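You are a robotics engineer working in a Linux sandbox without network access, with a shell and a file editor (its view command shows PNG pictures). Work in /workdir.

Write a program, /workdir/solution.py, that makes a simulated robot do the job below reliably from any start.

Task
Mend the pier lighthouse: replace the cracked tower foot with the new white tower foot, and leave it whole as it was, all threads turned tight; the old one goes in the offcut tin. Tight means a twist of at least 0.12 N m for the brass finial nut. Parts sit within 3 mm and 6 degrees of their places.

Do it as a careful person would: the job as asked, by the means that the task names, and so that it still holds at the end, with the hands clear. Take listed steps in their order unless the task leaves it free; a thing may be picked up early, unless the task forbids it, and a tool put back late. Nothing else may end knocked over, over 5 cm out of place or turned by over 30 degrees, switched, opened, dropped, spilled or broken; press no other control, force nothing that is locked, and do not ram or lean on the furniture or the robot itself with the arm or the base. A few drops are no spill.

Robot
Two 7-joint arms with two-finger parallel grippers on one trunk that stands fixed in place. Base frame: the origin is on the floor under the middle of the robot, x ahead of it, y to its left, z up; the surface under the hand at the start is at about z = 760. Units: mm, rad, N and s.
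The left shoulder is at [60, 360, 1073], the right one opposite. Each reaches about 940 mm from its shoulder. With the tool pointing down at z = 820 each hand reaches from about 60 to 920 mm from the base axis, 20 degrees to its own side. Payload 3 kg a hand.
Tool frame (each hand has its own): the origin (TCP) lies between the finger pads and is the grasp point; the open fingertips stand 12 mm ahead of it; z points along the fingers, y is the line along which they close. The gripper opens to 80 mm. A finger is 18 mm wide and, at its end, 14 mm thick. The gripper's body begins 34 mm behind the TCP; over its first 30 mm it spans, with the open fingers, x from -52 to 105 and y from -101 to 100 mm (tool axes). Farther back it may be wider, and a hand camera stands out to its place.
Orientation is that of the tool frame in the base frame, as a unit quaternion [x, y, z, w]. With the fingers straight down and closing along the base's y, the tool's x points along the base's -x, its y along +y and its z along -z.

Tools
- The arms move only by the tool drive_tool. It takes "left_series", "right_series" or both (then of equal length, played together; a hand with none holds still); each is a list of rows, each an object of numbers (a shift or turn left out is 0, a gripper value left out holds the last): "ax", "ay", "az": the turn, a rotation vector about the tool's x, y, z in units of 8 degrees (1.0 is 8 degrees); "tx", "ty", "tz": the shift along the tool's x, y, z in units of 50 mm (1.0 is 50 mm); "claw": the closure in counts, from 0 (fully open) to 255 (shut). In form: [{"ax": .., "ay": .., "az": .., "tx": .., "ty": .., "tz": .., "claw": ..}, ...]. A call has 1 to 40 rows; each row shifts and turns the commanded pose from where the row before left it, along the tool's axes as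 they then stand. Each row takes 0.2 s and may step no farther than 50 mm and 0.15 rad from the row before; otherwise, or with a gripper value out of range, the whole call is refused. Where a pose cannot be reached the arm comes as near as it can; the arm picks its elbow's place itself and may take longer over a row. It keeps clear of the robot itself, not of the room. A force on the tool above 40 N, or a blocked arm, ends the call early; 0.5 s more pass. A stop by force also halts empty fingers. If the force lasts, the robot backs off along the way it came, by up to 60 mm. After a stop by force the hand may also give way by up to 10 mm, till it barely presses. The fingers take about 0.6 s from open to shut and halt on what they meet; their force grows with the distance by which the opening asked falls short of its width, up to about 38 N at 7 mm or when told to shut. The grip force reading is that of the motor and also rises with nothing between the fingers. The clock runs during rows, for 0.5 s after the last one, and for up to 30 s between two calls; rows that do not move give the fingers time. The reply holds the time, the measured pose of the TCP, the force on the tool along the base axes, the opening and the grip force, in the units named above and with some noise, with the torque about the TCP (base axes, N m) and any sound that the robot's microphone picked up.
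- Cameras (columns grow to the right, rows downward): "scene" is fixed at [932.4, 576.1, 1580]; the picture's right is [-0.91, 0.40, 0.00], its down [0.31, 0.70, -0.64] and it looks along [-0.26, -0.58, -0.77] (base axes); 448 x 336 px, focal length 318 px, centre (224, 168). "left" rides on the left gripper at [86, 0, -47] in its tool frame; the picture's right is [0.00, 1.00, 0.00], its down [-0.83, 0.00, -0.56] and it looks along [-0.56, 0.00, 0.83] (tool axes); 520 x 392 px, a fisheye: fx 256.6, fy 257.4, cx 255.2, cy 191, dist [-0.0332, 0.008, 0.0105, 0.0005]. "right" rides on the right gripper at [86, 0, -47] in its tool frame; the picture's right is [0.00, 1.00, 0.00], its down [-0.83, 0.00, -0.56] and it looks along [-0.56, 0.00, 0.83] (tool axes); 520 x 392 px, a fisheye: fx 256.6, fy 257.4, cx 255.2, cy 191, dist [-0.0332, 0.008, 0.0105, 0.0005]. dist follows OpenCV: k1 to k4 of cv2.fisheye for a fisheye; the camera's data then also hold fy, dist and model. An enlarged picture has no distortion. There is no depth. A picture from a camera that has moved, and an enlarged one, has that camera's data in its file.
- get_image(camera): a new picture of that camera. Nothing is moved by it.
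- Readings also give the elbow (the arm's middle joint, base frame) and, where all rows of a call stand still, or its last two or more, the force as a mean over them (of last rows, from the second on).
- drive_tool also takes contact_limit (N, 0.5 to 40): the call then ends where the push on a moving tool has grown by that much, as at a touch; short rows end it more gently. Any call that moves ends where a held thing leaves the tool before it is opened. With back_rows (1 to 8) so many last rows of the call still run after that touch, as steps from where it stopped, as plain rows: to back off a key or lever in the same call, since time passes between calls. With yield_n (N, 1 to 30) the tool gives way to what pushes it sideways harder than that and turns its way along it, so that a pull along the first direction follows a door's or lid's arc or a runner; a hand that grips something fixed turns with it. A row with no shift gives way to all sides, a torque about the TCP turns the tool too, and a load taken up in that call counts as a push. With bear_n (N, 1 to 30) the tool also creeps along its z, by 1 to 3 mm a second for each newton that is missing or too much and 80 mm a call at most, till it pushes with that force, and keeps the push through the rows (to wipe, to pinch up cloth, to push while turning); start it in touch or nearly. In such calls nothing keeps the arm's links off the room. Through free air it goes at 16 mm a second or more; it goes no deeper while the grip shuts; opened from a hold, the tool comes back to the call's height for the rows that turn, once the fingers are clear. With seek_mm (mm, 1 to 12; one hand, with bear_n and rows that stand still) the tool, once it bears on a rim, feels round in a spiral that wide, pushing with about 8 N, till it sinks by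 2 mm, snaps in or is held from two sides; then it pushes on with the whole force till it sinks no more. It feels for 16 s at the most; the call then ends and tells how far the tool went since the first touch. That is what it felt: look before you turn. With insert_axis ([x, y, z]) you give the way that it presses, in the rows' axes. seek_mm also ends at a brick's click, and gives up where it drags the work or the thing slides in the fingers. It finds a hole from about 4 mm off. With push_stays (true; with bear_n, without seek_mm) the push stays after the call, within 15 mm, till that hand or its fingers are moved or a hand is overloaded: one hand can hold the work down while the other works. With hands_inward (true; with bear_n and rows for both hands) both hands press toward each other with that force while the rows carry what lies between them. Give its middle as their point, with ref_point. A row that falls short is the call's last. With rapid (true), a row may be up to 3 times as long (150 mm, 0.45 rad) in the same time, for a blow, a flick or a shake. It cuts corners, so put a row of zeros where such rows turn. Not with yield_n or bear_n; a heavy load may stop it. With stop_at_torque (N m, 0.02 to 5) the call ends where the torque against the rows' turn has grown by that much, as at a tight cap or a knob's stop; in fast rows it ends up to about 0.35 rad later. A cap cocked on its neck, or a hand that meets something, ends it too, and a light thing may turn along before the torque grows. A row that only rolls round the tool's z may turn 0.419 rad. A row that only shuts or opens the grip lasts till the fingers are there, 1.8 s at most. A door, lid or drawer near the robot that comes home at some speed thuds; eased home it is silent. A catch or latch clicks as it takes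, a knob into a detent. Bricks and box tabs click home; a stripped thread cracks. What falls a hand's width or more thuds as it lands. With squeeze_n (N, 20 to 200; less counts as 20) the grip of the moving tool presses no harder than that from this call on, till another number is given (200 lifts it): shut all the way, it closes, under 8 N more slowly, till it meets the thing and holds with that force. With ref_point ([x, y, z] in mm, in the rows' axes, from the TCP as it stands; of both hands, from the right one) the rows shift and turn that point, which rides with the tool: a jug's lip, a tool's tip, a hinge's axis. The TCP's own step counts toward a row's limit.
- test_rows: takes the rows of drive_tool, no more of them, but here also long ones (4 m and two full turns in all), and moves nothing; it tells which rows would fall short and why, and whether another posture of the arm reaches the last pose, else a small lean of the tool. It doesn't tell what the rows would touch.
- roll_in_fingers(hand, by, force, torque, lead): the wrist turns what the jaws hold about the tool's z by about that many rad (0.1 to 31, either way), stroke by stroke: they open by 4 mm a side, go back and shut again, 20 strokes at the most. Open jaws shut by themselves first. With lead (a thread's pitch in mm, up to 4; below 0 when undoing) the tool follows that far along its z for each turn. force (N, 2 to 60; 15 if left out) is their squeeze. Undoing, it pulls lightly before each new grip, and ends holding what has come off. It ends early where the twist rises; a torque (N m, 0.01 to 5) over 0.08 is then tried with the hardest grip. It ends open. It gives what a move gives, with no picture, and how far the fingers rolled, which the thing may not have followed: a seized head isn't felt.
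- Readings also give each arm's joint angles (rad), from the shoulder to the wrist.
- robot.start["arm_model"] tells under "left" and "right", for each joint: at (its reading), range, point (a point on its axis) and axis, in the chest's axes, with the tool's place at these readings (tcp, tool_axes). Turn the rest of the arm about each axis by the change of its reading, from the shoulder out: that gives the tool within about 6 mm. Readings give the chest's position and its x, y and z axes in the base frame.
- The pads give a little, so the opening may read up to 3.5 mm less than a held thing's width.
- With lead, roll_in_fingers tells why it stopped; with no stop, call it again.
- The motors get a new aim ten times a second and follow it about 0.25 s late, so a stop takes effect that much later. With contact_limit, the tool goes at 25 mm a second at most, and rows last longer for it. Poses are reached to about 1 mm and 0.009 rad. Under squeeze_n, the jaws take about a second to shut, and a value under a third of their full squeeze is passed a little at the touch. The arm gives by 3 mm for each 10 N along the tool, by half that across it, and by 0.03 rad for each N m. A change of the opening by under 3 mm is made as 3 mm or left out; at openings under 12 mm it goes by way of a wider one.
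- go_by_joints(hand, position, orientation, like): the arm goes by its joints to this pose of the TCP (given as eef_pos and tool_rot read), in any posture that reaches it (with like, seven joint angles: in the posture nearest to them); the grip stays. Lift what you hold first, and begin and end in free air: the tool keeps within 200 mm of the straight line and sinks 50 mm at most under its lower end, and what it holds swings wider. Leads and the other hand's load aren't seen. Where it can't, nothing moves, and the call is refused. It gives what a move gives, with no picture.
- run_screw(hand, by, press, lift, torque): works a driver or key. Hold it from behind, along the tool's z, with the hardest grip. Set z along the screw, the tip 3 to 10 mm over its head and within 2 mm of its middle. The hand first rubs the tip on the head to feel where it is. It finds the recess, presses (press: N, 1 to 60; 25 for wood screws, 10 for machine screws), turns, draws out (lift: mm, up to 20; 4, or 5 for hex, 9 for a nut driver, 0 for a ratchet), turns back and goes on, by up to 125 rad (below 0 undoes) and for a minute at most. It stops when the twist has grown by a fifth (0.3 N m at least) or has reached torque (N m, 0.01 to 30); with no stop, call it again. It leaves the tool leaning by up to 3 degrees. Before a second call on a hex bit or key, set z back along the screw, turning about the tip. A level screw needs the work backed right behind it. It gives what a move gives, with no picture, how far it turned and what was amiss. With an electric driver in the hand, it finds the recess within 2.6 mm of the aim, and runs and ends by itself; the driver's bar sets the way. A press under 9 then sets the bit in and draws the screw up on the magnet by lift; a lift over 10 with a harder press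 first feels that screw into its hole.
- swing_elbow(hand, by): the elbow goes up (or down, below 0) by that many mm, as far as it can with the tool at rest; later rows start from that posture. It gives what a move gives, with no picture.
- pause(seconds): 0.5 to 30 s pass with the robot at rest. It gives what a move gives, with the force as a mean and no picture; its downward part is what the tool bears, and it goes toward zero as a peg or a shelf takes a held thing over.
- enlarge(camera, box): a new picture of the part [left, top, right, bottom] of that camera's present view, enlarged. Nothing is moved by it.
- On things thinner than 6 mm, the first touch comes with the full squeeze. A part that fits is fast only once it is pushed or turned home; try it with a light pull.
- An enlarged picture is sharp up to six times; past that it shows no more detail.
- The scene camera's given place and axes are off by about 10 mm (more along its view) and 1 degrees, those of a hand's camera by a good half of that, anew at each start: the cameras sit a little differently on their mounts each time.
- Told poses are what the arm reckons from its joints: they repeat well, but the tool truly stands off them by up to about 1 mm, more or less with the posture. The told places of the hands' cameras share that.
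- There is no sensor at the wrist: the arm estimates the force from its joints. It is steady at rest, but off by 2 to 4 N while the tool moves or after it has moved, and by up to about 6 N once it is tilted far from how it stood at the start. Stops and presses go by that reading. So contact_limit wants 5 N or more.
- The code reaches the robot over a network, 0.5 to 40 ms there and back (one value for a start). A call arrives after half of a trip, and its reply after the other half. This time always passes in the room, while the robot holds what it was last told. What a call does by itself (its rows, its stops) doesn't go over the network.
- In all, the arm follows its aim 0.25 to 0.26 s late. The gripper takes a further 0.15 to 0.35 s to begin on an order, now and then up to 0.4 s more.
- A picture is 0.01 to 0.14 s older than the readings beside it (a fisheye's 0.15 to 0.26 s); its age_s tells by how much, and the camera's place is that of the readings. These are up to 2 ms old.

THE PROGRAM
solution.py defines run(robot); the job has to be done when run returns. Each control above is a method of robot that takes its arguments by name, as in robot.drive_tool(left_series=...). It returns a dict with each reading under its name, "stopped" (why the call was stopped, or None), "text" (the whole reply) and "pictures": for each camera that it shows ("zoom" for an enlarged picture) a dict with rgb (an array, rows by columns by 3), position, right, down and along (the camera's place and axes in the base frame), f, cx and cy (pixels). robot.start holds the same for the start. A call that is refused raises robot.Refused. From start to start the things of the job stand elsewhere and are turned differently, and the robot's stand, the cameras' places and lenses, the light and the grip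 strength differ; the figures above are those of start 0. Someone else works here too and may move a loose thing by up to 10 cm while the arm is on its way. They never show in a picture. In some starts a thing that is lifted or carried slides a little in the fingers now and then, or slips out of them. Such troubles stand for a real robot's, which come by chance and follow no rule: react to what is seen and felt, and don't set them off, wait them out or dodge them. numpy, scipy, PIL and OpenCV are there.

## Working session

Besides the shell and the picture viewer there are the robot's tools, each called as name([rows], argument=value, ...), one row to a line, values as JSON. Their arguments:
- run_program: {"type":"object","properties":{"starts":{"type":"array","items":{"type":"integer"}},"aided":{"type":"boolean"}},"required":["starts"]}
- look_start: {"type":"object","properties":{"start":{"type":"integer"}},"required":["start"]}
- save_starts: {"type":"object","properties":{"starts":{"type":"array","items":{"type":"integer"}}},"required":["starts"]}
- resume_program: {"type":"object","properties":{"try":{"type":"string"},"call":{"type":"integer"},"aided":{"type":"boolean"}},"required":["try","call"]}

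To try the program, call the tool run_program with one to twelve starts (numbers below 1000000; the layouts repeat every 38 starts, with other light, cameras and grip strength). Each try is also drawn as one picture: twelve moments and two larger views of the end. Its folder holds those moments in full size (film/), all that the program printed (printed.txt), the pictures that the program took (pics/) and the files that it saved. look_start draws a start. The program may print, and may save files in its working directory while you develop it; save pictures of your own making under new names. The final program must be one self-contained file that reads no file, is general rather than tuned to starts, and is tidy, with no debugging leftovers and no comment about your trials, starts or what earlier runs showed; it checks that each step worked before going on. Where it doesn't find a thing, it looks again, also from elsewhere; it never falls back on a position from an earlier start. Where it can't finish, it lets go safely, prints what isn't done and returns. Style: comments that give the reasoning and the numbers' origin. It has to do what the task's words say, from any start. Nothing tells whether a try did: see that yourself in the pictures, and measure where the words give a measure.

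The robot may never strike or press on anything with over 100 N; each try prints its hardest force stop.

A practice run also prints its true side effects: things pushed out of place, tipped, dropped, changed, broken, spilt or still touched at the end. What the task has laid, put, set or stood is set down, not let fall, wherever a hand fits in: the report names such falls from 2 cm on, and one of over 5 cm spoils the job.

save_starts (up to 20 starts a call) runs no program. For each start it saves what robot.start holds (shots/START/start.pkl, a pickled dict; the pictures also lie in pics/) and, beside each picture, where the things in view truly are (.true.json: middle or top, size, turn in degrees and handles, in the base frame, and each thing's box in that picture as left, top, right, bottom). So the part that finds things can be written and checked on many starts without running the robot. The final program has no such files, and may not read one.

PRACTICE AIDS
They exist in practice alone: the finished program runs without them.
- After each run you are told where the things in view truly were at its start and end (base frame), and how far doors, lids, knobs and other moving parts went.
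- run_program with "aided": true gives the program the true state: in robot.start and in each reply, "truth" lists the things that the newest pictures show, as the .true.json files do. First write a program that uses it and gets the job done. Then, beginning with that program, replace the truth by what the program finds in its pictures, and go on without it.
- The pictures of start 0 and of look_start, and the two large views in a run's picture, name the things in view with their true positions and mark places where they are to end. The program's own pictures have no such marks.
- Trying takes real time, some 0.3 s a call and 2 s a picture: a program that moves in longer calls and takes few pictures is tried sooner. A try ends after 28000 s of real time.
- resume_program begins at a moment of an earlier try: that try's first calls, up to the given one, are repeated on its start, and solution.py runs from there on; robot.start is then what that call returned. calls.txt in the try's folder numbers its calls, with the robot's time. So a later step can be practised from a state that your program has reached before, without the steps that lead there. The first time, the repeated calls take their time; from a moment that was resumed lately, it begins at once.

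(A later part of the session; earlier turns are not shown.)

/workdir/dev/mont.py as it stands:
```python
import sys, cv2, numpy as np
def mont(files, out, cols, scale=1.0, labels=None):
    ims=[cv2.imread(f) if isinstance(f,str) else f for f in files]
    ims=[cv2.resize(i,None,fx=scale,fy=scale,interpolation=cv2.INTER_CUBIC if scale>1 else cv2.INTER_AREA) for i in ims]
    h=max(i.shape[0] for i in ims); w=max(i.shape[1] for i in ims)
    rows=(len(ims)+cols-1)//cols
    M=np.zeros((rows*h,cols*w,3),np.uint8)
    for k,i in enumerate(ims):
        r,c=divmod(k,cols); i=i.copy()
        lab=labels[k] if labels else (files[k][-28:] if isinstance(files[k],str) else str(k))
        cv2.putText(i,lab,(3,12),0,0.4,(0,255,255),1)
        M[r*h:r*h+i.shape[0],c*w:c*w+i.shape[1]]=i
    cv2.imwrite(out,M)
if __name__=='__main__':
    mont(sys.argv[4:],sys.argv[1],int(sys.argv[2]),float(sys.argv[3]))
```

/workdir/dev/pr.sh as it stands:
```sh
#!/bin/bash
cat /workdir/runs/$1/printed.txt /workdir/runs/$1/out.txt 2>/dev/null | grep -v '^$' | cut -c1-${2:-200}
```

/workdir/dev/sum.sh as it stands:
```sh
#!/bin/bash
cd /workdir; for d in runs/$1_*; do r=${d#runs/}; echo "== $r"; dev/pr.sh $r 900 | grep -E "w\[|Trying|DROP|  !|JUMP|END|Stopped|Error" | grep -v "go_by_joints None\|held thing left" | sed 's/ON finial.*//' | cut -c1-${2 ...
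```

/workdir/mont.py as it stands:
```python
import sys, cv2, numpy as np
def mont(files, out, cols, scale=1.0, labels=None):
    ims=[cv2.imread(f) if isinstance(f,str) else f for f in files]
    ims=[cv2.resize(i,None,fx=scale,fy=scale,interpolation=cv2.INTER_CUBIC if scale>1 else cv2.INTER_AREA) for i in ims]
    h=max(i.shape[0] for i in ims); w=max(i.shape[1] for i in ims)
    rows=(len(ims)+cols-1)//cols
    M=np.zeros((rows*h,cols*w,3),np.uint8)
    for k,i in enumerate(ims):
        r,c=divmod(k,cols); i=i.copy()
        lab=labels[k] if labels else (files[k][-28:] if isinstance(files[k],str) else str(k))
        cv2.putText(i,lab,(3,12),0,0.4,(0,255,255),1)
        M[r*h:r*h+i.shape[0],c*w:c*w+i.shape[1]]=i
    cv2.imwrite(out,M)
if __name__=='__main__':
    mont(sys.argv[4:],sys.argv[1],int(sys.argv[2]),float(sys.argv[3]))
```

run_program(starts=[380,2006,2005,418,435,455,3001,3002,3003,3004,3005,3006], aided=true)

```text
start 380: the program ran to its end; ended at 975 s after 632 calls; force stops 0; side effects: none; picture: runs/030_start380/film.png
truly, at the start (base frame, mm): model pier middle [761.0, -169.0, 832.0], turned 135.0 degrees; white tower foot middle [915.0, -247.0, 778.0], turned 110.0 degrees; red tower top middle [761.0, -169.0, 833.0], turned 135.0 degrees; black gallery middle [761.0, -169.0, 856.0], turned 135.0 degrees; yellow lantern middle [761.0, -169.0, 869.0], turned 135.0 degrees; green roof middle [761.0, -169.0, 888.0], turned 135.0 degrees; brass finial nut middle [761.0, -169.0, 906.0], turned 135.0 degrees; cracked tower foot middle [761.0, -169.0, 800.0], turned 135.0 degrees; offcut tin top [850.0, 310.0, 761.0], turned 90.0 degrees; tiny mid-size delta jet middle [555.0, -309.0, 786.0], turned 90.0 degrees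; model submarine middle [481.0, -15.0, 859.0], turned 93.0 degrees; tiny swept-wing attack jet middle [555.0, -278.0, 786.0], turned 89.0 degrees; aircraft sprue middle [576.0, -256.0, 778.0], turned 90.0 degrees; tiny wide-winged bomber middle [552.0, -220.0, 788.0], turned 90.0 degrees; tiny wide delta jet middle [600.0, -310.0, 768.0], turned 90.0 degrees; model aircraft carrier middle [464.0, -204.0, 856.0], turned 90.0 degrees
truly, at the end (base frame, mm): model pier middle [760.0, -169.0, 832.0], turned 135.0 degrees; white tower foot middle [760.0, -169.0, 800.0], turned 135.0 degrees; red tower top middle [760.0, -169.0, 833.0], turned 139.0 degrees; black gallery middle [760.0, -169.0, 856.0], turned 133.0 degrees; yellow lantern middle [760.0, -169.0, 869.0], turned 133.0 degrees; green roof middle [760.0, -168.0, 888.0], turned 133.0 degrees; brass finial nut middle [760.0, -169.0, 906.0], turned 158.0 degrees; cracked tower foot middle [848.0, 309.0, 782.0], turned 143.0 degrees; offcut tin top [850.0, 310.0, 761.0], turned 90.0 degrees; dial middle [580.0, 410.0, 808.0], turned to 0.0 degrees (shut 0.0, open 355.0); kitchen timer middle [580.0, 410.0, 777.0], turned 90.0 degrees; tiny mid-size delta jet middle [555.0, -309.0, 786.0], turned 90.0 degrees; model aircraft carrier middle [464.0, -204.0, 856.0], turned 90.0 degrees; wooden display base middle [449.0, -219.0, 775.0], turned 90.0 degrees; masking tape middle [600.0, 550.0, 772.0], turned 90.0 degrees; aircraft sprue middle [576.0, -256.0, 778.0], turned 90.0 degrees
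truly, parts that move: dial turns from 0 (shut) to 355 (open) degrees: 0 at the start, 0 to 0 on the way, 0 at the end; kitchen scale tare button slides from 0 (shut) to 2 (open) mm: -0 at the start, -0 to -0 on the way, -0 at the end; booklet cover turns from 0 (shut) to 180 (open) degrees: -0 at the start, -0 to -0 on the way, -0 at the end

start 2006: the program ran to its end; ended at 853 s after 566 calls; force stops 0; side effects: none; picture: runs/030_start2006/film.png
truly, at the start (base frame, mm): model pier middle [473.0, -74.0, 832.0], turned -89.0 degrees; white tower foot middle [546.0, 35.0, 778.0], turned -82.0 degrees; red tower top middle [473.0, -74.0, 833.0], turned -89.0 degrees; black gallery middle [473.0, -74.0, 856.0], turned -89.0 degrees; yellow lantern middle [473.0, -74.0, 869.0], turned -89.0 degrees; green roof middle [473.0, -74.0, 888.0], turned -89.0 degrees; brass finial nut middle [473.0, -74.0, 906.0], turned -89.0 degrees; cracked tower foot middle [473.0, -74.0, 800.0], turned -89.0 degrees; offcut tin top [600.0, -560.0, 761.0], turned -90.0 degrees; cork sanding block middle [540.0, -400.0, 772.0], turned -82.0 degrees; tiny jet middle [540.0, -228.0, 764.0], turned -90.0 degrees; spare runner middle [540.0, -230.0, 762.0], turned -90.0 degrees; dusting brush middle [515.0, -570.0, 776.0], turned -87.0 degrees; offcut tin middle [600.0, -560.0, 774.0], turned -96.0 degrees
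truly, at the end (base frame, mm): model pier middle [472.0, -75.0, 832.0], turned -89.0 degrees; white tower foot middle [473.0, -75.0, 800.0], turned -149.0 degrees; red tower top middle [473.0, -75.0, 833.0], turned -119.0 degrees; black gallery middle [473.0, -75.0, 856.0], turned -89.0 degrees; yellow lantern middle [473.0, -75.0, 869.0], turned -89.0 degrees; green roof middle [473.0, -75.0, 888.0], turned -90.0 degrees; brass finial nut middle [472.0, -75.0, 906.0], turned -89.0 degrees; cracked tower foot middle [600.0, -560.0, 782.0], turned 177.0 degrees; offcut tin top [600.0, -560.0, 761.0], turned -90.0 degrees; cork sanding block middle [540.0, -400.0, 772.0], turned -82.0 degrees; blue detail brush middle [555.0, 419.0, 763.0], turned -93.0 degrees; dusting brush middle [515.0, -570.0, 776.0], turned -87.0 degrees; red paint brush middle [595.0, 429.0, 763.0], turned -86.0 degrees; offcut tin middle [600.0, -560.0, 774.0], turned -96.0 degrees; tiny jet middle [540.0, -228.0, 764.0], turned -90.0 degrees; spare runner middle [540.0, -230.0, 762.0], turned -90.0 degrees
truly, parts that move: middle table drawer slides from 0 (shut) to 310 (open) mm: 0 at the start, 0 to 0 on the way, 0 at the end; right table drawer slides from 0 (shut) to 310 (open) mm: 0 at the start, 0 to 0 on the way, 0 at the end; booklet cover turns from 0 (shut) to 180 (open) degrees: -0 at the start, -0 to -0 on the way, -0 at the end; dial turns from 0 (shut) to 355 (open) degrees: 0 at the start, 0 to 0 on the way, 0 at the end

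start 2005: the program ran to its end; ended at 851 s after 568 calls; force stops 0; side effects: none; picture: runs/030_start2005/film.png
truly, at the start (base frame, mm): model pier middle [497.0, -17.0, 832.0], turned -121.0 degrees; white tower foot middle [593.0, -17.0, 778.0], turned -118.0 degrees; red tower top middle [497.0, -17.0, 833.0], turned -121.0 degrees; black gallery middle [497.0, -17.0, 856.0], turned -121.0 degrees; yellow lantern middle [497.0, -17.0, 869.0], turned -121.0 degrees; green roof middle [497.0, -17.0, 888.0], turned -121.0 degrees; brass finial nut middle [497.0, -17.0, 906.0], turned -121.0 degrees; cracked tower foot middle [497.0, -17.0, 800.0], turned -121.0 degrees; offcut tin top [700.0, -560.0, 761.0], turned -90.0 degrees; cork sanding block middle [640.0, -400.0, 772.0], turned -82.0 degrees
truly, at the end (base frame, mm): model pier middle [497.0, -17.0, 832.0], turned -122.0 degrees; white tower foot middle [497.0, -17.0, 800.0], turned -2.0 degrees; red tower top middle [497.0, -17.0, 833.0], turned -153.0 degrees; black gallery middle [497.0, -17.0, 856.0], turned -123.0 degrees; yellow lantern middle [497.0, -17.0, 869.0], turned -123.0 degrees; green roof middle [497.0, -17.0, 888.0], turned -140.0 degrees; brass finial nut middle [497.0, -17.0, 906.0], turned -30.0 degrees; cracked tower foot middle [701.0, -560.0, 782.0], turned 54.0 degrees; offcut tin top [700.0, -560.0, 761.0], turned -90.0 degrees; cork sanding block middle [640.0, -400.0, 772.0], turned -82.0 degrees; blue detail brush middle [655.0, 419.0, 763.0], turned -93.0 degrees; dusting brush middle [615.0, -570.0, 776.0], turned -87.0 degrees; red paint brush middle [695.0, 429.0, 763.0], turned -86.0 degrees
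truly, parts that move: middle table drawer slides from 0 (shut) to 310 (open) mm: 0 at the start, 0 to 0 on the way, 0 at the end; right table drawer slides from 0 (shut) to 310 (open) mm: 0 at the start, 0 to 0 on the way, 0 at the end; left table drawer slides from 0 (shut) to 310 (open) mm: 0 at the start, 0 to 0 on the way, 0 at the end; dial turns from 0 (shut) to 355 (open) degrees: 0 at the start, 0 to 0 on the way, 0 at the end

start 418: the program ran to its end; ended at 1032 s after 695 calls; force stops 0; side effects: none; picture: runs/030_start418/film.png
truly, at the start (base frame, mm): model pier middle [761.0, -169.0, 832.0], turned 135.0 degrees; white tower foot middle [915.0, -247.0, 778.0], turned 110.0 degrees; red tower top middle [761.0, -169.0, 833.0], turned 135.0 degrees; black gallery middle [761.0, -169.0, 856.0], turned 135.0 degrees; yellow lantern middle [761.0, -169.0, 869.0], turned 135.0 degrees; green roof middle [761.0, -169.0, 888.0], turned 135.0 degrees; brass finial nut middle [761.0, -169.0, 906.0], turned 135.0 degrees; cracked tower foot middle [761.0, -169.0, 800.0], turned 135.0 degrees; offcut tin top [850.0, 310.0, 761.0], turned 90.0 degrees; model submarine middle [481.0, -15.0, 859.0], turned 93.0 degrees; model aircraft carrier middle [465.0, -204.0, 856.0], turned 90.0 degrees; tiny mid-size delta jet middle [555.0, -309.0, 786.0], turned 90.0 degrees; tiny swept-wing attack jet middle [556.0, -278.0, 786.0], turned 89.0 degrees; tiny wide-winged bomber middle [553.0, -220.0, 788.0], turned 90.0 degrees; aircraft sprue middle [576.0, -256.0, 778.0], turned 90.0 degrees; ship nameplate middle [534.0, -206.0, 786.0], turned 90.0 degrees
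truly, at the end (base frame, mm): model pier middle [761.0, -169.0, 832.0], turned 135.0 degrees; white tower foot middle [761.0, -169.0, 800.0], turned 15.0 degrees; red tower top middle [761.0, -169.0, 833.0], turned 134.0 degrees; black gallery middle [761.0, -169.0, 856.0], turned 134.0 degrees; yellow lantern middle [761.0, -169.0, 869.0], turned 134.0 degrees; green roof middle [761.0, -170.0, 888.0], turned -166.0 degrees; brass finial nut middle [761.0, -169.0, 906.0], turned -170.0 degrees; cracked tower foot middle [851.0, 310.0, 782.0], turned -81.0 degrees; offcut tin top [850.0, 310.0, 761.0], turned 90.0 degrees; dial middle [580.0, 410.0, 808.0], turned to 0.0 degrees (shut 0.0, open 355.0); kitchen timer middle [580.0, 410.0, 777.0], turned 90.0 degrees; tiny mid-size delta jet middle [555.0, -309.0, 786.0], turned 90.0 degrees; model aircraft carrier middle [464.0, -203.0, 856.0], turned 90.0 degrees; wooden display base middle [450.0, -219.0, 775.0], turned 90.0 degrees; masking tape middle [600.0, 550.0, 772.0], turned 90.0 degrees; aircraft sprue middle [576.0, -256.0, 778.0], turned 90.0 degrees
truly, parts that move: dial turns from 0 (shut) to 355 (open) degrees: 0 at the start, 0 to 0 on the way, 0 at the end; booklet cover turns from 0 (shut) to 180 (open) degrees: -0 at the start, -0 to -0 on the way, -0 at the end; kitchen scale tare button slides from 0 (shut) to 2 (open) mm: -0 at the start, -0 to -0 on the way, -0 at the end; middle table drawer slides from 0 (shut) to 310 (open) mm: 0 at the start, 0 to 0 on the way, 0 at the end

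start 435: the program ran to its end; ended at 1007 s after 661 calls; force stops 0; side effects: none; picture: runs/030_start435/film.png
truly, at the start (base frame, mm): model pier middle [787.0, -186.0, 832.0], turned 145.0 degrees; white tower foot middle [925.0, -277.0, 778.0], turned 105.0 degrees; red tower top middle [787.0, -186.0, 833.0], turned 145.0 degrees; black gallery middle [787.0, -186.0, 856.0], turned 145.0 degrees; yellow lantern middle [787.0, -186.0, 869.0], turned 145.0 degrees; green roof middle [787.0, -186.0, 888.0], turned 145.0 degrees; brass finial nut middle [787.0, -186.0, 906.0], turned 145.0 degrees; cracked tower foot middle [787.0, -186.0, 800.0], turned 145.0 degrees; offcut tin top [850.0, 310.0, 761.0], turned 90.0 degrees; model aircraft carrier middle [465.0, -204.0, 856.0], turned 90.0 degrees; tiny mid-size delta jet middle [555.0, -309.0, 786.0], turned 90.0 degrees; tiny swept-wing attack jet middle [556.0, -278.0, 786.0], turned 89.0 degrees; model submarine middle [481.0, -15.0, 859.0], turned 93.0 degrees; tiny wide-winged bomber middle [553.0, -220.0, 788.0], turned 90.0 degrees; ship nameplate middle [534.0, -206.0, 786.0], turned 90.0 degrees; aircraft sprue middle [576.0, -256.0, 778.0], turned 90.0 degrees
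truly, at the end (base frame, mm): model pier middle [787.0, -186.0, 832.0], turned 145.0 degrees; white tower foot middle [787.0, -186.0, 800.0], turned 86.0 degrees; red tower top middle [787.0, -186.0, 833.0], turned 115.0 degrees; black gallery middle [787.0, -186.0, 856.0], turned 144.0 degrees; yellow lantern middle [787.0, -186.0, 869.0], turned 144.0 degrees; green roof middle [787.0, -186.0, 888.0], turned 143.0 degrees; brass finial nut middle [787.0, -186.0, 906.0], turned -123.0 degrees; cracked tower foot middle [851.0, 308.0, 782.0], turned 142.0 degrees; offcut tin top [850.0, 310.0, 761.0], turned 90.0 degrees; dial middle [580.0, 410.0, 808.0], turned to 0.0 degrees (shut 0.0, open 355.0); kitchen timer middle [580.0, 410.0, 777.0], turned 90.0 degrees; tiny mid-size delta jet middle [555.0, -309.0, 786.0], turned 90.0 degrees; model aircraft carrier middle [465.0, -204.0, 856.0], turned 90.0 degrees; wooden display base middle [450.0, -219.0, 775.0], turned 90.0 degrees; masking tape middle [600.0, 550.0, 772.0], turned 90.0 degrees; aircraft sprue middle [576.0, -256.0, 778.0], turned 90.0 degrees
truly, parts that move: dial turns from 0 (shut) to 355 (open) degrees: 0 at the start, 0 to 0 on the way, 0 at the end; kitchen scale tare button slides from 0 (shut) to 2 (open) mm: -0 at the start, -0 to -0 on the way, -0 at the end; booklet cover turns from 0 (shut) to 180 (open) degrees: -0 at the start, -0 to -0 on the way, -0 at the end; middle table drawer slides from 0 (shut) to 310 (open) mm: 0 at the start, 0 to 0 on the way, 0 at the end

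start 455: the program ran to its end; ended at 1016 s after 666 calls; force stops 0; side effects: none; picture: runs/030_start455/film.png
truly, at the start (base frame, mm): model pier middle [801.0, -138.0, 832.0], turned 152.0 degrees; white tower foot middle [947.0, -214.0, 778.0], turned 113.0 degrees; red tower top middle [801.0, -138.0, 833.0], turned 152.0 degrees; black gallery middle [801.0, -138.0, 856.0], turned 152.0 degrees; yellow lantern middle [801.0, -138.0, 869.0], turned 152.0 degrees; green roof middle [801.0, -138.0, 888.0], turned 152.0 degrees; brass finial nut middle [801.0, -138.0, 906.0], turned 152.0 degrees; cracked tower foot middle [801.0, -138.0, 800.0], turned 152.0 degrees; offcut tin top [850.0, 310.0, 761.0], turned 90.0 degrees; model aircraft carrier middle [465.0, -204.0, 856.0], turned 90.0 degrees; model submarine middle [481.0, -15.0, 859.0], turned 93.0 degrees; tiny swept-wing attack jet middle [556.0, -278.0, 786.0], turned 89.0 degrees; tiny mid-size delta jet middle [555.0, -309.0, 786.0], turned 90.0 degrees; tiny wide-winged bomber middle [553.0, -220.0, 788.0], turned 90.0 degrees; ship nameplate middle [534.0, -206.0, 786.0], turned 90.0 degrees; wooden display base middle [450.0, -219.0, 775.0], turned 90.0 degrees
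truly, at the end (base frame, mm): model pier middle [801.0, -138.0, 832.0], turned 152.0 degrees; white tower foot middle [802.0, -138.0, 800.0], turned 92.0 degrees; red tower top middle [801.0, -138.0, 833.0], turned 149.0 degrees; black gallery middle [801.0, -138.0, 856.0], turned 149.0 degrees; yellow lantern middle [801.0, -138.0, 869.0], turned 152.0 degrees; green roof middle [801.0, -138.0, 888.0], turned 152.0 degrees; brass finial nut middle [801.0, -138.0, 906.0], turned -146.0 degrees; cracked tower foot middle [848.0, 308.0, 782.0], turned 116.0 degrees; offcut tin top [850.0, 310.0, 761.0], turned 90.0 degrees; dial middle [580.0, 410.0, 808.0], turned to 0.0 degrees (shut 0.0, open 355.0); kitchen timer middle [580.0, 410.0, 777.0], turned 90.0 degrees; tiny mid-size delta jet middle [555.0, -309.0, 786.0], turned 90.0 degrees; model aircraft carrier middle [465.0, -204.0, 856.0], turned 90.0 degrees; wooden display base middle [450.0, -219.0, 775.0], turned 90.0 degrees; masking tape middle [600.0, 550.0, 772.0], turned 90.0 degrees; aircraft sprue middle [576.0, -256.0, 778.0], turned 90.0 degrees
truly, parts that move: dial turns from 0 (shut) to 355 (open) degrees: 0 at the start, 0 to 0 on the way, 0 at the end; kitchen scale tare button slides from 0 (shut) to 2 (open) mm: -0 at the start, -0 to -0 on the way, -0 at the end; booklet cover turns from 0 (shut) to 180 (open) degrees: -0 at the start, -0 to -0 on the way, -0 at the end; right table drawer slides from 0 (shut) to 310 (open) mm: 0 at the start, 0 to 0 on the way, 0 at the end; middle table drawer slides from 0 (shut) to 310 (open) mm: 0 at the start, 0 to 0 on the way, 0 at the end

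start 3001: the program ran to its end; ended at 946 s after 613 calls; force stops 0; side effects: none; picture: runs/030_start3001/film.png
truly, at the start (base frame, mm): model pier middle [801.0, -138.0, 832.0], turned 152.0 degrees; white tower foot middle [946.0, -214.0, 778.0], turned 113.0 degrees; red tower top middle [801.0, -138.0, 833.0], turned 152.0 degrees; black gallery middle [801.0, -138.0, 856.0], turned 152.0 degrees; yellow lantern middle [801.0, -138.0, 869.0], turned 152.0 degrees; green roof middle [801.0, -138.0, 888.0], turned 152.0 degrees; brass finial nut middle [801.0, -138.0, 906.0], turned 152.0 degrees; cracked tower foot middle [801.0, -138.0, 800.0], turned 152.0 degrees; offcut tin top [850.0, 310.0, 761.0], turned 90.0 degrees; model aircraft carrier middle [464.0, -204.0, 856.0], turned 90.0 degrees; booklet cover middle [636.0, 70.0, 763.0], turned to -0.0 degrees (shut 0.0, open 180.0); tiny swept-wing attack jet middle [555.0, -278.0, 786.0], turned 89.0 degrees; instruction booklet middle [636.0, 70.0, 761.0], turned 89.0 degrees; tiny mid-size delta jet middle [555.0, -309.0, 786.0], turned 90.0 degrees; tiny wide-winged bomber middle [552.0, -220.0, 788.0], turned 90.0 degrees; ship nameplate middle [534.0, -207.0, 786.0], turned 90.0 degrees
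truly, at the end (base frame, mm): model pier middle [803.0, -139.0, 832.0], turned 152.0 degrees; white tower foot middle [803.0, -139.0, 800.0], turned 79.0 degrees; red tower top middle [802.0, -139.0, 833.0], turned 151.0 degrees; black gallery middle [802.0, -139.0, 856.0], turned 150.0 degrees; yellow lantern middle [802.0, -139.0, 869.0], turned 150.0 degrees; green roof middle [802.0, -139.0, 888.0], turned 148.0 degrees; brass finial nut middle [803.0, -139.0, 906.0], turned -125.0 degrees; cracked tower foot middle [851.0, 312.0, 782.0], turned 179.0 degrees; offcut tin top [850.0, 310.0, 761.0], turned 90.0 degrees; dial middle [580.0, 410.0, 808.0], turned to 0.0 degrees (shut 0.0, open 355.0); kitchen timer middle [580.0, 410.0, 777.0], turned 90.0 degrees; tiny mid-size delta jet middle [555.0, -309.0, 786.0], turned 90.0 degrees; model aircraft carrier middle [464.0, -204.0, 856.0], turned 90.0 degrees; wooden display base middle [449.0, -219.0, 775.0], turned 90.0 degrees; masking tape middle [600.0, 550.0, 772.0], turned 90.0 degrees; aircraft sprue middle [576.0, -256.0, 778.0], turned 90.0 degrees
truly, parts that move: booklet cover turns from 0 (shut) to 180 (open) degrees: -0 at the start, -0 to -0 on the way, -0 at the end; dial turns from 0 (shut) to 355 (open) degrees: 0 at the start, 0 to 0 on the way, 0 at the end; kitchen scale tare button slides from 0 (shut) to 2 (open) mm: -0 at the start, -0 to -0 on the way, -0 at the end

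start 3002: the program ran to its end; ended at 1031 s after 674 calls; force stops 0; side effects: none; picture: runs/030_start3002/film.png
truly, at the start (base frame, mm): model pier middle [761.0, -169.0, 832.0], turned 135.0 degrees; white tower foot middle [915.0, -247.0, 778.0], turned 110.0 degrees; red tower top middle [761.0, -169.0, 833.0], turned 135.0 degrees; black gallery middle [761.0, -169.0, 856.0], turned 135.0 degrees; yellow lantern middle [761.0, -169.0, 869.0], turned 135.0 degrees; green roof middle [761.0, -169.0, 888.0], turned 135.0 degrees; brass finial nut middle [761.0, -169.0, 906.0], turned 135.0 degrees; cracked tower foot middle [761.0, -169.0, 800.0], turned 135.0 degrees; offcut tin top [850.0, 310.0, 761.0], turned 90.0 degrees; model aircraft carrier middle [464.0, -204.0, 856.0], turned 90.0 degrees; tiny swept-wing attack jet middle [555.0, -278.0, 786.0], turned 89.0 degrees; tiny wide-winged bomber middle [552.0, -220.0, 788.0], turned 90.0 degrees; ship nameplate middle [534.0, -207.0, 786.0], turned 90.0 degrees; tiny mid-size delta jet middle [555.0, -309.0, 786.0], turned 90.0 degrees; model submarine middle [481.0, -15.0, 859.0], turned 93.0 degrees; aircraft sprue middle [576.0, -256.0, 778.0], turned 90.0 degrees
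truly, at the end (base frame, mm): model pier middle [761.0, -170.0, 832.0], turned 135.0 degrees; white tower foot middle [761.0, -169.0, 800.0], turned 135.0 degrees; red tower top middle [761.0, -169.0, 833.0], turned 120.0 degrees; black gallery middle [761.0, -170.0, 856.0], turned 135.0 degrees; yellow lantern middle [761.0, -170.0, 869.0], turned 134.0 degrees; green roof middle [761.0, -170.0, 888.0], turned 134.0 degrees; brass finial nut middle [761.0, -170.0, 906.0], turned -157.0 degrees; cracked tower foot middle [850.0, 306.0, 782.0], turned 160.0 degrees; offcut tin top [850.0, 310.0, 761.0], turned 90.0 degrees; dial middle [580.0, 410.0, 808.0], turned to 0.0 degrees (shut 0.0, open 355.0); kitchen timer middle [580.0, 410.0, 777.0], turned 90.0 degrees; tiny mid-size delta jet middle [555.0, -309.0, 786.0], turned 90.0 degrees; model aircraft carrier middle [464.0, -204.0, 856.0], turned 90.0 degrees; wooden display base middle [449.0, -219.0, 775.0], turned 90.0 degrees; masking tape middle [600.0, 550.0, 772.0], turned 90.0 degrees; aircraft sprue middle [576.0, -256.0, 778.0], turned 90.0 degrees
truly, parts that move: dial turns from 0 (shut) to 355 (open) degrees: 0 at the start, 0 to 0 on the way, 0 at the end; booklet cover turns from 0 (shut) to 180 (open) degrees: -0 at the start, -0 to -0 on the way, -0 at the end; kitchen scale tare button slides from 0 (shut) to 2 (open) mm: -0 at the start, -0 to -0 on the way, -0 at the end

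start 3003: the program ran to its end; ended at 863 s after 584 calls; force stops 0; side effects: none; picture: runs/030_start3003/film.png
truly, at the start (base frame, mm): model pier middle [693.0, -62.0, 832.0], turned -87.0 degrees; white tower foot middle [595.0, 4.0, 778.0], turned -55.0 degrees; red tower top middle [693.0, -62.0, 833.0], turned -87.0 degrees; black gallery middle [693.0, -62.0, 856.0], turned -87.0 degrees; yellow lantern middle [693.0, -62.0, 869.0], turned -87.0 degrees; green roof middle [693.0, -62.0, 888.0], turned -87.0 degrees; brass finial nut middle [693.0, -62.0, 906.0], turned -87.0 degrees; cracked tower foot middle [693.0, -62.0, 800.0], turned -87.0 degrees; offcut tin top [650.0, -560.0, 761.0], turned -90.0 degrees; destroyer hull middle [650.0, 200.0, 769.0], turned -78.0 degrees; frigate hull middle [580.0, 190.0, 769.0], turned -93.0 degrees; tug hull middle [735.0, 200.0, 770.0], turned -85.0 degrees; cork sanding block middle [590.0, -400.0, 772.0], turned -82.0 degrees; tiny jet middle [590.0, -228.0, 764.0], turned -90.0 degrees; spare runner middle [590.0, -230.0, 762.0], turned -90.0 degrees; kitchen scale tare button middle [734.0, 375.0, 779.0], slid to -0.0 (shut 0.0, open 2.0)
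truly, at the end (base frame, mm): model pier middle [693.0, -62.0, 832.0], turned -87.0 degrees; white tower foot middle [693.0, -62.0, 800.0], turned -88.0 degrees; red tower top middle [692.0, -62.0, 833.0], turned -88.0 degrees; black gallery middle [693.0, -62.0, 856.0], turned -89.0 degrees; yellow lantern middle [692.0, -62.0, 869.0], turned -89.0 degrees; green roof middle [692.0, -62.0, 888.0], turned -89.0 degrees; brass finial nut middle [693.0, -62.0, 906.0], turned -40.0 degrees; cracked tower foot middle [650.0, -560.0, 782.0], turned 178.0 degrees; offcut tin top [650.0, -560.0, 761.0], turned -90.0 degrees; cork sanding block middle [590.0, -400.0, 772.0], turned -82.0 degrees; blue detail brush middle [605.0, 419.0, 763.0], turned -93.0 degrees; dusting brush middle [565.0, -570.0, 776.0], turned -87.0 degrees; red paint brush middle [645.0, 429.0, 763.0], turned -86.0 degrees; offcut tin middle [650.0, -560.0, 774.0], turned -96.0 degrees; tiny jet middle [590.0, -228.0, 764.0], turned -90.0 degrees; spare runner middle [590.0, -230.0, 762.0], turned -90.0 degrees
truly, parts that move: kitchen scale tare button slides from 0 (shut) to 2 (open) mm: -0 at the start, -0 to -0 on the way, -0 at the end; middle table drawer slides from 0 (shut) to 310 (open) mm: 0 at the start, 0 to 0 on the way, 0 at the end; booklet cover turns from 0 (shut) to 180 (open) degrees: -0 at the start, -0 to -0 on the way, -0 at the end; dial turns from 0 (shut) to 355 (open) degrees: 0 at the start, 0 to 0 on the way, 0 at the end

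start 3004: the program ran to its end; ended at 845 s after 566 calls; force stops 0; side effects: none; picture: runs/030_start3004/film.png
truly, at the start (base frame, mm): model pier middle [436.0, -154.0, 832.0], turned -92.0 degrees; white tower foot middle [509.0, -12.0, 778.0], turned -89.0 degrees; red tower top middle [436.0, -154.0, 833.0], turned -92.0 degrees; black gallery middle [436.0, -154.0, 856.0], turned -92.0 degrees; yellow lantern middle [436.0, -154.0, 869.0], turned -92.0 degrees; green roof middle [436.0, -154.0, 888.0], turned -92.0 degrees; brass finial nut middle [436.0, -154.0, 906.0], turned -92.0 degrees; cracked tower foot middle [436.0, -154.0, 800.0], turned -92.0 degrees; offcut tin top [600.0, -560.0, 761.0], turned -90.0 degrees; cork sanding block middle [540.0, -400.0, 772.0], turned -82.0 degrees; tiny jet middle [540.0, -228.0, 764.0], turned -90.0 degrees; spare runner middle [540.0, -230.0, 762.0], turned -90.0 degrees; dusting brush middle [515.0, -570.0, 776.0], turned -87.0 degrees; offcut tin middle [600.0, -560.0, 774.0], turned -96.0 degrees; frigate hull middle [530.0, 190.0, 769.0], turned -93.0 degrees
truly, at the end (base frame, mm): model pier middle [436.0, -155.0, 832.0], turned -93.0 degrees; white tower foot middle [436.0, -154.0, 800.0], turned -93.0 degrees; red tower top middle [435.0, -154.0, 833.0], turned -77.0 degrees; black gallery middle [435.0, -155.0, 856.0], turned -93.0 degrees; yellow lantern middle [436.0, -155.0, 869.0], turned -93.0 degrees; green roof middle [436.0, -155.0, 888.0], turned -104.0 degrees; brass finial nut middle [436.0, -155.0, 906.0], turned -95.0 degrees; cracked tower foot middle [601.0, -560.0, 782.0], turned 173.0 degrees; offcut tin top [600.0, -560.0, 761.0], turned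 -90.0 degrees; cork sanding block middle [540.0, -400.0, 772.0], turned -82.0 degrees; blue detail brush middle [555.0, 419.0, 763.0], turned -93.0 degrees; dusting brush middle [515.0, -570.0, 776.0], turned -87.0 degrees; red paint brush middle [595.0, 429.0, 763.0], turned -86.0 degrees; offcut tin middle [600.0, -560.0, 774.0], turned -96.0 degrees; tiny jet middle [540.0, -228.0, 764.0], turned -90.0 degrees; spare runner middle [540.0, -230.0, 762.0], turned -90.0 degrees
truly, parts that move: middle table drawer slides from 0 (shut) to 310 (open) mm: 0 at the start, 0 to 0 on the way, 0 at the end; kitchen scale tare button slides from 0 (shut) to 2 (open) mm: -0 at the start, -0 to -0 on the way, -0 at the end; right table drawer slides from 0 (shut) to 310 (open) mm: 0 at the start, 0 to 0 on the way, 0 at the end; booklet cover turns from 0 (shut) to 180 (open) degrees: -0 at the start, -0 to -0 on the way, -0 at the end; dial turns from 0 (shut) to 355 (open) degrees: 0 at the start, 0 to 0 on the way, 0 at the end

start 3005: the program ran to its end; ended at 921 s after 616 calls; force stops 0; side effects: none; picture: runs/030_start3005/film.png
truly, at the start (base frame, mm): model pier middle [473.0, -147.0, 832.0], turned -67.0 degrees; white tower foot middle [561.0, -113.0, 778.0], turned -100.0 degrees; red tower top middle [473.0, -147.0, 833.0], turned -67.0 degrees; black gallery middle [473.0, -147.0, 856.0], turned -67.0 degrees; yellow lantern middle [473.0, -147.0, 869.0], turned -67.0 degrees; green roof middle [473.0, -147.0, 888.0], turned -67.0 degrees; brass finial nut middle [473.0, -147.0, 906.0], turned -67.0 degrees; cracked tower foot middle [473.0, -147.0, 800.0], turned -67.0 degrees; offcut tin top [600.0, -660.0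, 761.0], turned -90.0 degrees; frigate hull middle [530.0, 90.0, 769.0], turned -93.0 degrees; destroyer hull middle [600.0, 100.0, 769.0], turned -78.0 degrees; cork sanding block middle [540.0, -500.0, 772.0], turned -82.0 degrees; tug hull middle [685.0, 100.0, 770.0], turned -85.0 degrees; tiny jet middle [540.0, -328.0, 764.0], turned -90.0 degrees; spare runner middle [540.0, -330.0, 762.0], turned -90.0 degrees
truly, at the end (base frame, mm): model pier middle [473.0, -148.0, 832.0], turned -67.0 degrees; white tower foot middle [473.0, -148.0, 800.0], turned 173.0 degrees; red tower top middle [474.0, -148.0, 833.0], turned -68.0 degrees; black gallery middle [473.0, -148.0, 856.0], turned -68.0 degrees; yellow lantern middle [474.0, -148.0, 869.0], turned -68.0 degrees; green roof middle [474.0, -148.0, 888.0], turned -68.0 degrees; brass finial nut middle [473.0, -148.0, 906.0], turned -66.0 degrees; cracked tower foot middle [599.0, -660.0, 782.0], turned -57.0 degrees; offcut tin top [600.0, -660.0, 761.0], turned -90.0 degrees; cork sanding block middle [540.0, -500.0, 772.0], turned -82.0 degrees; tiny jet middle [540.0, -328.0, 764.0], turned -90.0 degrees; spare runner middle [540.0, -330.0, 762.0], turned -90.0 degrees; blue detail brush middle [555.0, 319.0, 763.0], turned -93.0 degrees; red paint brush middle [595.0, 329.0, 763.0], turned -86.0 degrees; dusting brush middle [515.0, -670.0, 776.0], turned -87.0 degrees
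truly, parts that move: left table drawer slides from 0 (shut) to 310 (open) mm: 0 at the start, 0 to 0 on the way, 0 at the end; middle table drawer slides from 0 (shut) to 310 (open) mm: 0 at the start, 0 to 0 on the way, 0 at the end; right table drawer slides from 0 (shut) to 310 (open) mm: 0 at the start, 0 to 0 on the way, 0 at the end; kitchen scale tare button slides from 0 (shut) to 2 (open) mm: -0 at the start, -0 to -0 on the way, -0 at the end; dial turns from 0 (shut) to 355 (open) degrees: 0 at the start, 0 to 0 on the way, 0 at the end

start 3006: the program ran to its end; ended at 853 s after 547 calls; force stops 0; side effects: none; picture: runs/030_start3006/film.png
truly, at the start (base frame, mm): model pier middle [587.0, -53.0, 832.0], turned -62.0 degrees; white tower foot middle [507.0, 56.0, 778.0], turned -70.0 degrees; red tower top middle [587.0, -53.0, 833.0], turned -62.0 degrees; black gallery middle [587.0, -53.0, 856.0], turned -62.0 degrees; yellow lantern middle [587.0, -53.0, 869.0], turned -62.0 degrees; green roof middle [587.0, -53.0, 888.0], turned -62.0 degrees; brass finial nut middle [587.0, -53.0, 906.0], turned -62.0 degrees; cracked tower foot middle [587.0, -53.0, 800.0], turned -62.0 degrees; offcut tin top [600.0, -560.0, 761.0], turned -90.0 degrees; frigate hull middle [530.0, 190.0, 769.0], turned -93.0 degrees; cork sanding block middle [540.0, -400.0, 772.0], turned -82.0 degrees; tiny jet middle [540.0, -228.0, 764.0], turned -90.0 degrees; spare runner middle [540.0, -230.0, 762.0], turned -90.0 degrees; destroyer hull middle [600.0, 200.0, 769.0], turned -78.0 degrees; tug hull middle [685.0, 200.0, 770.0], turned -85.0 degrees
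truly, at the end (base frame, mm): model pier middle [587.0, -54.0, 832.0], turned -60.0 degrees; white tower foot middle [588.0, -54.0, 800.0], turned 0.0 degrees; red tower top middle [588.0, -54.0, 833.0], turned -60.0 degrees; black gallery middle [587.0, -54.0, 856.0], turned -60.0 degrees; yellow lantern middle [588.0, -54.0, 869.0], turned -58.0 degrees; green roof middle [588.0, -54.0, 888.0], turned -56.0 degrees; brass finial nut middle [587.0, -54.0, 906.0], turned 37.0 degrees; cracked tower foot middle [602.0, -561.0, 782.0], turned 23.0 degrees; offcut tin top [600.0, -560.0, 761.0], turned -90.0 degrees; cork sanding block middle [540.0, -400.0, 772.0], turned -82.0 degrees; blue detail brush middle [555.0, 419.0, 763.0], turned -93.0 degrees; dusting brush middle [515.0, -570.0, 776.0], turned -87.0 degrees; red paint brush middle [595.0, 429.0, 763.0], turned -86.0 degrees; offcut tin middle [600.0, -560.0, 774.0], turned -96.0 degrees; tiny jet middle [540.0, -228.0, 764.0], turned -90.0 degrees; spare runner middle [540.0, -230.0, 762.0], turned -90.0 degrees
truly, parts that move: kitchen scale tare button slides from 0 (shut) to 2 (open) mm: -0 at the start, -0 to -0 on the way, -0 at the end; booklet cover turns from 0 (shut) to 180 (open) degrees: -0 at the start, -0 to -0 on the way, -0 at the end; dial turns from 0 (shut) to 355 (open) degrees: 0 at the start, 0 to 0 on the way, 0 at the end
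```

```bash
cd /workdir; dev/sum.sh 030 170 | head -120
```

```text
== 030_start2005
w[-158/-121] w[167/-120] w[132/-120] w[111/-120 T] w[94/-133 T] w[92/-136 T] 543 821.5 
568 850.9 END 92/-122 pier [0. 0.] -1.0 mod [0, -1, -1]
== 030_start2006
w[135/-87] w[101/-87] w[66/-87] w[33/-87] w[12/-87 T] w[5/-90 T] w[-1/-88 T] 541 824.1 
566 853.2 END 0/-89 pier [-1. -1.] 0.0 mod [0, 0, 0]
== 030_start3001
w[-172/148] w[155/148] w[120/148] w[99/148 T] w[86/148 T] w[84/147 T] 588 913.4 
613 945.8 END 83/152 pier [ 2. -1.] 0.0 mod [-13, -2, -2]
== 030_start3002
  ** JUMP 375 put_on/take/pick/grasp/approach:red tower top red tower top [760.0, -339.0, 775.0] [ 811. -321.  775.] 0
Trying again: the red tower top wasn't where it had been.
w[-157/136] w[169/136] w[135/136] w[101/136] w[92/136 T] w[77/136 T] w[69/128 T] 649 998.7 
674 1030.6 END 68/135 pier [ 0. -1.] 0.0 mod [0, 0, -1]
== 030_start3003
  ! refused go_by_joints it found no way there; nothing moved [516.9396619933043, -111.97833287181112, 1020.0]
  ! refused go_by_joints it found no way there; nothing moved [683.4361745281934, -94.58022343614635, 1020.0]
  ! refused go_by_joints it found no way there; nothing moved [516.9396619933043, -111.97833287181112, 1020.0]
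  ! refused go_by_joints it found no way there; nothing moved [506.19206972389526, -93.12289625829311, 1020.0]
  ! refused go_by_joints it found no way there; nothing moved [669.9438317739103, -39.03783703620002, 1020.0]
  ! refused go_by_joints it found no way there; nothing moved [506.19206972389526, -93.12289625829311, 1020.0]
w[176/-86] w[142/-86] w[108/-86] w[83/-86 T] w[64/-84 T] w[47/-91 T] 553 833.8 
578 863.3 END 47/-87 pier [0. 0.] 0.0 mod [-1, -2, -2]
== 030_start3004
w[131/-91] w[97/-91] w[63/-92] w[29/-92] w[18/-92 T] w[1/-95 T] w[-3/-94 T] 541 816.3 
566 845.0 END -2/-93 pier [ 0. -1.] -1.0 mod [0, 0, 0]
== 030_start3005
  ** JUMP 436 put_on/take/pick/grasp:finial nut brass finial nut [401.0, -20.0, 770.0] [340. -18. 770.] 0
  ** JUMP 437 put_on/take/pick/grasp:finial nut brass finial nut [340.0, -18.0, 770.0] [316. -17. 770.] 0
Trying again: the fingers missed the finial nut.
w[132/-67] w[98/-67] w[63/-67] w[29/-67] w[20/-67 T] w[3/-67 T] w[1/-67 T] 591 889.9 
616 921.5 END 1/-67 pier [ 0. -1.] 0.0 mod [0, -1, -1]
== 030_start3006
w[-145/-60] w[-180/-60] w[146/-60] w[128/-61 T] w[107/-63 T] w[97/-101] 522 819.9 
547 852.9 END 97/-60 pier [ 0. -1.] 2.0 mod [0, 0, 2]
== 030_start380
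w[142/133] w[108/133] w[74/133] w[49/133 T] w[29/133 T] w[23/128 T] 607 942.2 
632 974.9 END 23/135 pier [-1.  0.] 0.0 mod [0, -2, -2]
== 030_start418
  ! 380 put_on/take/pick/grasp:red tower top drive_tool None stopped in row 1 (right hand): the arm was blocked (forearm on something outside); the commanded pos
Trying again: the right arm was stopped on its way.
  ! refused go_by_joints it found no way there; nothing moved [577.5869988542308, -309.9630274989535, 1020.0]
  ! refused go_by_joints it found no way there; nothing moved [744.2934517539858, -139.65173091666065, 1020.0]
  ! refused go_by_joints it found no way there; nothing moved [577.5869988542308, -309.9630274989535, 1020.0]
  ! refused go_by_joints it found no way there; nothing moved [577.9997958593626, -314.43453621811136, 1020.0]
  ! refused go_by_joints it found no way there; nothing moved [732.2465057830291, -151.76237760997742, 1020.0]
  ! refused go_by_joints it found no way there; nothing moved [577.9997958593626, -314.43453621811136, 1020.0]
w[172/135] w[137/135] w[103/135] w[73/131 T] w[65/129 T] w[55/133 T] 664 999.8 
689 1031.8 END 55/135 pier [0. 0.] 0.0 mod [0, -1, -1]
== 030_start435
  ** JUMP 372 put_on/take/pick/grasp/approach:red tower top red tower top [661.0, -139.0, 775.0] [688. -77. 775.] 0
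Trying again: the red tower top wasn't where it had been.
w[-157/145] w[169/145] w[135/145] w[110/146 T] w[93/146 T] w[92/146 T] 636 973.3 
661 1007.1 END 92/145 pier [0. 0.] 0.0 mod [1, -1, -1]
== 030_start455
  ** JUMP 454 put_on/take/pick/grasp:roof green roof [639.0, -399.0, 767.0] [ 661. -448.  767.] 0
  ** JUMP 455 put_on/take/pick/grasp:roof green roof [661.0, -448.0, 767.0] [ 676. -483.  767.] 0
Trying again: the fingers missed the roof.
w[-166/149] w[160/149] w[126/149] w[91/149] w[78/150 T] w[63/149 T] w[62/145 T] 641 983.1 
666 1016.1 END 62/152 pier [0. 0.] 0.0 mod [0, -3, 0]
```

```bash
cd /workdir; dev/pr.sh 030_start418 330 | head -70
```

```text
 10  26.8   fit find_oblong [ 764. -177.  761.  -45.    0.] 0.53
 28  48.0 calibrated right [ 5.09  0.25  1.86  1.03  0.95 -0.07] [ 761.02 -169.3   760.    -45.21    0.  ]
 39  66.9   fit find_oblong [856. 311. 754. -96.   0.] 0.58
 57  82.7 calibrated left [ 1.6   1.01 -7.34  0.52 -0.59 -0.23] [851.34 310.15 760.   -95.96   0.  ]
 68  97.9   fit find_part [ 916. -247.  760.    7.   -0.] 0.81
 68  97.9 found new foot [ 916. -247.  760.    7.   -0.] [ 915. -247.  760.  110.    0.]
 68  97.9 survey [   0.02   -0.3     0.   -180.21    0.  ] [   1.34    0.15    0.   -179.96    0.  ]
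 72 102.9 at take_off/take/lift_off/approach:finial nut [ 761. -169.  910.] 0 j4 1.40
159 227.2   fit unscrew [ 761. -169.  759.  -45.    0.] 0.58
165 240.7 at take_off/park/approach:finial nut [ 660. -400.  774.] -118 j4 1.91
182 264.9 at take_off/take/lift_off/approach:roof [ 761. -169.  896.] -75 j4 1.35
193 283.3 at take_off/park/approach:roof [ 620. -460.  776.] -60 j4 1.65
205 300.7 at take_off/take/lift_off/approach:lantern [ 761. -169.  880.] -75 j4 1.33
220 325.2 at take_off/park/approach:lantern [780. -40. 783.] 135 j4 1.11
236 348.0 at take_off/take/lift_off/approach:gallery [ 761. -169.  864.] -75 j4 1.33
247 370.2 at take_off/park/approach:gallery [ 620. -540.  776.] 45 j4 1.61
259 388.9 at take_off/take/lift_off/approach:red tower top [ 761. -169.  842.] -75 j4 1.34
270 410.9 at take_off/park/approach:red tower top [ 680. -480.  784.] -165 j4 2.10
287 433.8 at discard/take/take/lift_off/approach:cracked foot [ 761. -169.  812.] 150 j4 1.74
298 455.8 at discard/take/park/approach:cracked foot [800.  40. 790.] -165 j4 1.16
313 483.2 at discard/take/pick/grasp/approach:cracked foot [800.  40. 790.] 90 j4 1.11
327 502.8 at discard/approach:cracked foot [851. 310. 790.] -171 j4 1.67
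329 503.5   fit discard [849. 310. 760. -95.   0.] 0.67
344 534.4 at put_on/take/pick/grasp/approach:new foot [ 916. -247.  790.] -135 j4 1.01
359 552.4 at put_on/thread/approach:new foot [ 761. -169.  812.] 130 j4 1.63
361 553.1 held new foot [-0.64 -0.35  0.09] tilt -0.1 (0) score 0.84
371 568.6 ON new foot [   0.    0.    0. -120.    0.] mod -0 pier [ 761. -168.  760.  -45.    0.]
376 579.6 at put_on/take/pick/grasp/approach:red tower top [ 681. -481.  784.] -165 j4 2.08
  ! 380 put_on/take/pick/grasp:red tower top drive_tool None stopped in row 1 (right hand): the arm was blocked (forearm on something outside); the commanded pos
Trying again: the right arm was stopped on its way.
390 597.0   fit find_oblong [ 761. -168.  760.  -45.    0.] 0.53
398 604.3   fit find_part [ 682. -481.  760.   -0.    0.] 0.89
398 604.3 found red tower top [ 682. -481.  760.   -0.    0.] [ 681. -481.  760.   45.    0.]
402 616.6 at put_on/take/pick/grasp/approach:red tower top [ 682. -481.  784.] 135 j4 2.04
412 630.1 at put_on/thread/approach:red tower top [ 761. -168.  842.] -135 j4 1.94
414 630.8 held red tower top [ 0.15 -0.11 -0.6 ] tilt 0.5 (0) score 0.95
422 642.4 ON red tower top [-1.  0.  0.  0.  0.] mod 0 pier [ 760. -168.  760.  -45.    0.]
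428 657.8 at put_on/take/pick/grasp/approach:gallery [ 620. -541.  776.] 0 j4 1.28
438 673.5 at put_on/thread/approach:gallery [ 760. -168.  864.] -120 j4 1.86
440 674.2 held gallery [ 0.18 -0.24  0.67] tilt 1.2 (0) score 0.68
448 686.2 ON gallery [0. 0. 0. 0. 0.] mod 0 pier [ 761. -168.  760.  -45.    0.]
458 703.3 at put_on/take/pick/grasp/approach:lantern [782. -41. 783.] 135 j4 1.14
472 720.0 at put_on/thread/approach:lantern [ 761. -168.  880.] -75 j4 1.27
474 720.8 held lantern [ 0.03 -0.15 -0.92] tilt -0.4 (0) score 0.88
484 732.4 ON lantern [ 0.  0.  0. -1.  0.] mod -1 pier [ 761. -168.  760.  -45.    0.]
489 746.0 at put_on/take/pick/grasp/approach:roof [ 620. -460.  776.] 135 j4 1.95
  ! refused go_by_joints it found no way there; nothing moved [577.5869988542308, -309.9630274989535, 1020.0]
  ! refused go_by_joints it found no way there; nothing moved [744.2934517539858, -139.65173091666065, 1020.0]
  ! refused go_by_joints it found no way there; nothing moved [577.5869988542308, -309.9630274989535, 1020.0]
  ! refused go_by_joints it found no way there; nothing moved [577.9997958593626, -314.43453621811136, 1020.0]
  ! refused go_by_joints it found no way there; nothing moved [732.2465057830291, -151.76237760997742, 1020.0]
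  ! refused go_by_joints it found no way there; nothing moved [577.9997958593626, -314.43453621811136, 1020.0]
519 763.8 at put_on/thread/approach:roof [ 761. -168.  896.] -180 j4 1.52
521 764.5 held roof [ 0.44 -0.19 -0.27] tilt -0.2 (0) score 0.78
531 775.0 ON roof [  -1.    0.    0. -300.    0.] mod -0 pier [ 761. -168.  760.  -45.    0.]
  ! 540 put_on/take/pick/grasp/approach:finial nut go_by_joints None None
543 794.9 at put_on/take/pick/grasp/approach:finial nut [ 660. -400.  774.] -105 j4 2.02
553 807.0 at put_on/thread/approach:finial nut [ 761. -168.  910.] -84 j4 1.41
555 807.7 held finial nut [ 0.47 -0.1  -0.54] tilt -0.6 (1) score 0.66
w[172/135] w[137/135] w[103/135] w[73/131 T] w[65/129 T] w[55/133 T] 664 999.8 ON finial nut [   0.    0.    0. -305.    0.] mod 1 pier [ 763. -168.  760.  -47.    0.]
687 1027.2   fit find_oblong [ 761. -169.  760.  -45.    0.] 0.60
689 1031.8 END 55/135 pier [0. 0.] 0.0 mod [0, -1, -1]
The lighthouse is mended and the cracked foot is in the tin.
689 1031.8 cpu 112.84068654
```

```bash
cd /workdir; sed -n 370,392p runs/030_start418/calls.txt | cut -c1-260; cat dev/off.py | head -40; ls runs/030_start418 runs/030_start418/film | head -40
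```

```text
370 568.6 s drive_tool
371 568.6 s enlarge
372 569.9 s drive_tool
373 570.9 s drive_tool
374 570.9 s test_rows
375 573.4 s drive_tool
376 579.6 s drive_tool
377 580.3 s drive_tool
378 580.3 s enlarge
379 581.4 s drive_tool
380 582.4 s drive_tool
381 583.5 s drive_tool
382 585.6 s drive_tool
383 585.6 s test_rows
384 585.6 s test_rows
385 591.2 s drive_tool
386 592.5 s drive_tool
387 593.2 s drive_tool
388 593.2 s get_image
389 597.0 s drive_tool
390 597.0 s enlarge
391 598.1 s drive_tool
392 598.1 s test_rows
# offline helpers
import pickle,glob,re,sys,time,numpy as np,cv2
sys.path.insert(0,'/workdir/dev')
np.set_printoptions(precision=2,suppress=True,linewidth=200)
import types
S=types.ModuleType('S'); sys.modules['S']=S
exec(compile(''.join(open(f).read() for f in ['/workdir/src/a_base.py','/workdir/src/b_vision.py']+sorted(glob.glob('/workdir/src/b[0-9]*.py'))+sorted(glob.glob('/workdir/src/[c-z]*.py'))),'all','exec'),S.__dict__)
globals().update({k:v for k,v in S.__dict__.items() if not k.startswith('__')})
from mont import mont
NAMES = {OLD_FOOT: 'cracked tower foot', NEW_FOOT: 'white tower foot', TOWER_TOP: 'red tower top', GALLERY: 'black gallery', LANTERN: 'yellow lantern', ROOF: 'green roof', NUT: 'brass finial nut'}
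BYNAME={p.name:p for p in NAMES}
class FakeArm:
    def __init__(s,name): s.name=name; s.mount=np.zeros(6); s.held=None
    read=Arm.read
def load(name,pat='.'):
    arms={h:FakeArm(h) for h in('left','right')}; out=[]
    for i,tag,rep,last,T in pickle.load(open('/workdir/data/%s.pkl'%name,'rb')):
        if not re.search(pat,tag): continue
        for c,p in rep['pictures'].items():
            a=None
            if c!='scene':
                a=arms[min(arms,key=lambda h:norm(np.array(p['position'])-last[h+'_eef_pos']))]; a.read(last)
                if norm(a.pos-p['position'])>130: a=None
            v=View(p,a); v.tag,v.i,v.T,v.cam=tag,i,T,c; out.append(v)
    return arms,out
RUNS=[f.split('/')[-1][:-4] for f in sorted(glob.glob('/workdir/data/*_start*.pkl'))]
def draw(view,items,scale=1.5,im=None):
    if im is None: im=cv2.resize(view.rgb.astype(np.uint8)[...,::-1],None,fx=scale,fy=scale,interpolation=cv2.INTER_CUBIC)
    for k,(shape,pose) in enumerate(items):
        for u in view.project(placed(shape.seen(view,pose)[:,0],pose)):
            cv2.circle(im,tuple((((u+.5)*scale-.5)*16).astype(int).tolist()),14,[(255,0,255),(0,255,255),(255,255,0)][k%3],-1,cv2.LINE_AA,4)
    return im
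def tpose(T,name):
    t=T[name]; return np.array([*t['centre'][:2],t['foot_top_z'][0],np.radians(t['yaw']),0])
ALL=[OLD_FOOT,TOWER_TOP,GALLERY,LANTERN,ROOF,NUT]; NEW=[NEW_FOOT]+ALL[1:]
def loadc(name,pat):
    arms,V=load(name,pat); arms['right'].mount=pickle.load(open('/workdir/data/mounts10.pkl','rb'))[name]; return arms,V
def stats(name,E,sc=None):
    E=np.array(E); print('%-22s n=%3d'%(name,len(E)),'mean',E.mean(0),'sd',E.std(0),'max',abs(E).max(0),*(['score',np.percentile(sc,[0,10,50])] if sc else []))
def bias(v): return np.r_[v.pos+v.rot@CAMERA-v.lens['position'],0,0]
runs/030_start418:
calls.txt
film
film.png
fits.pkl
log.pkl
out.txt
pics
printed.txt
solution.py

runs/030_start418/film:
00_0s.png
01_44s.png
02_86s.png
03_122s.png
04_170s.png
05_241s.png
06_370s.png
07_511s.png
08_664s.png
09_788s.png
10_924s.png
11_1032s.png
```

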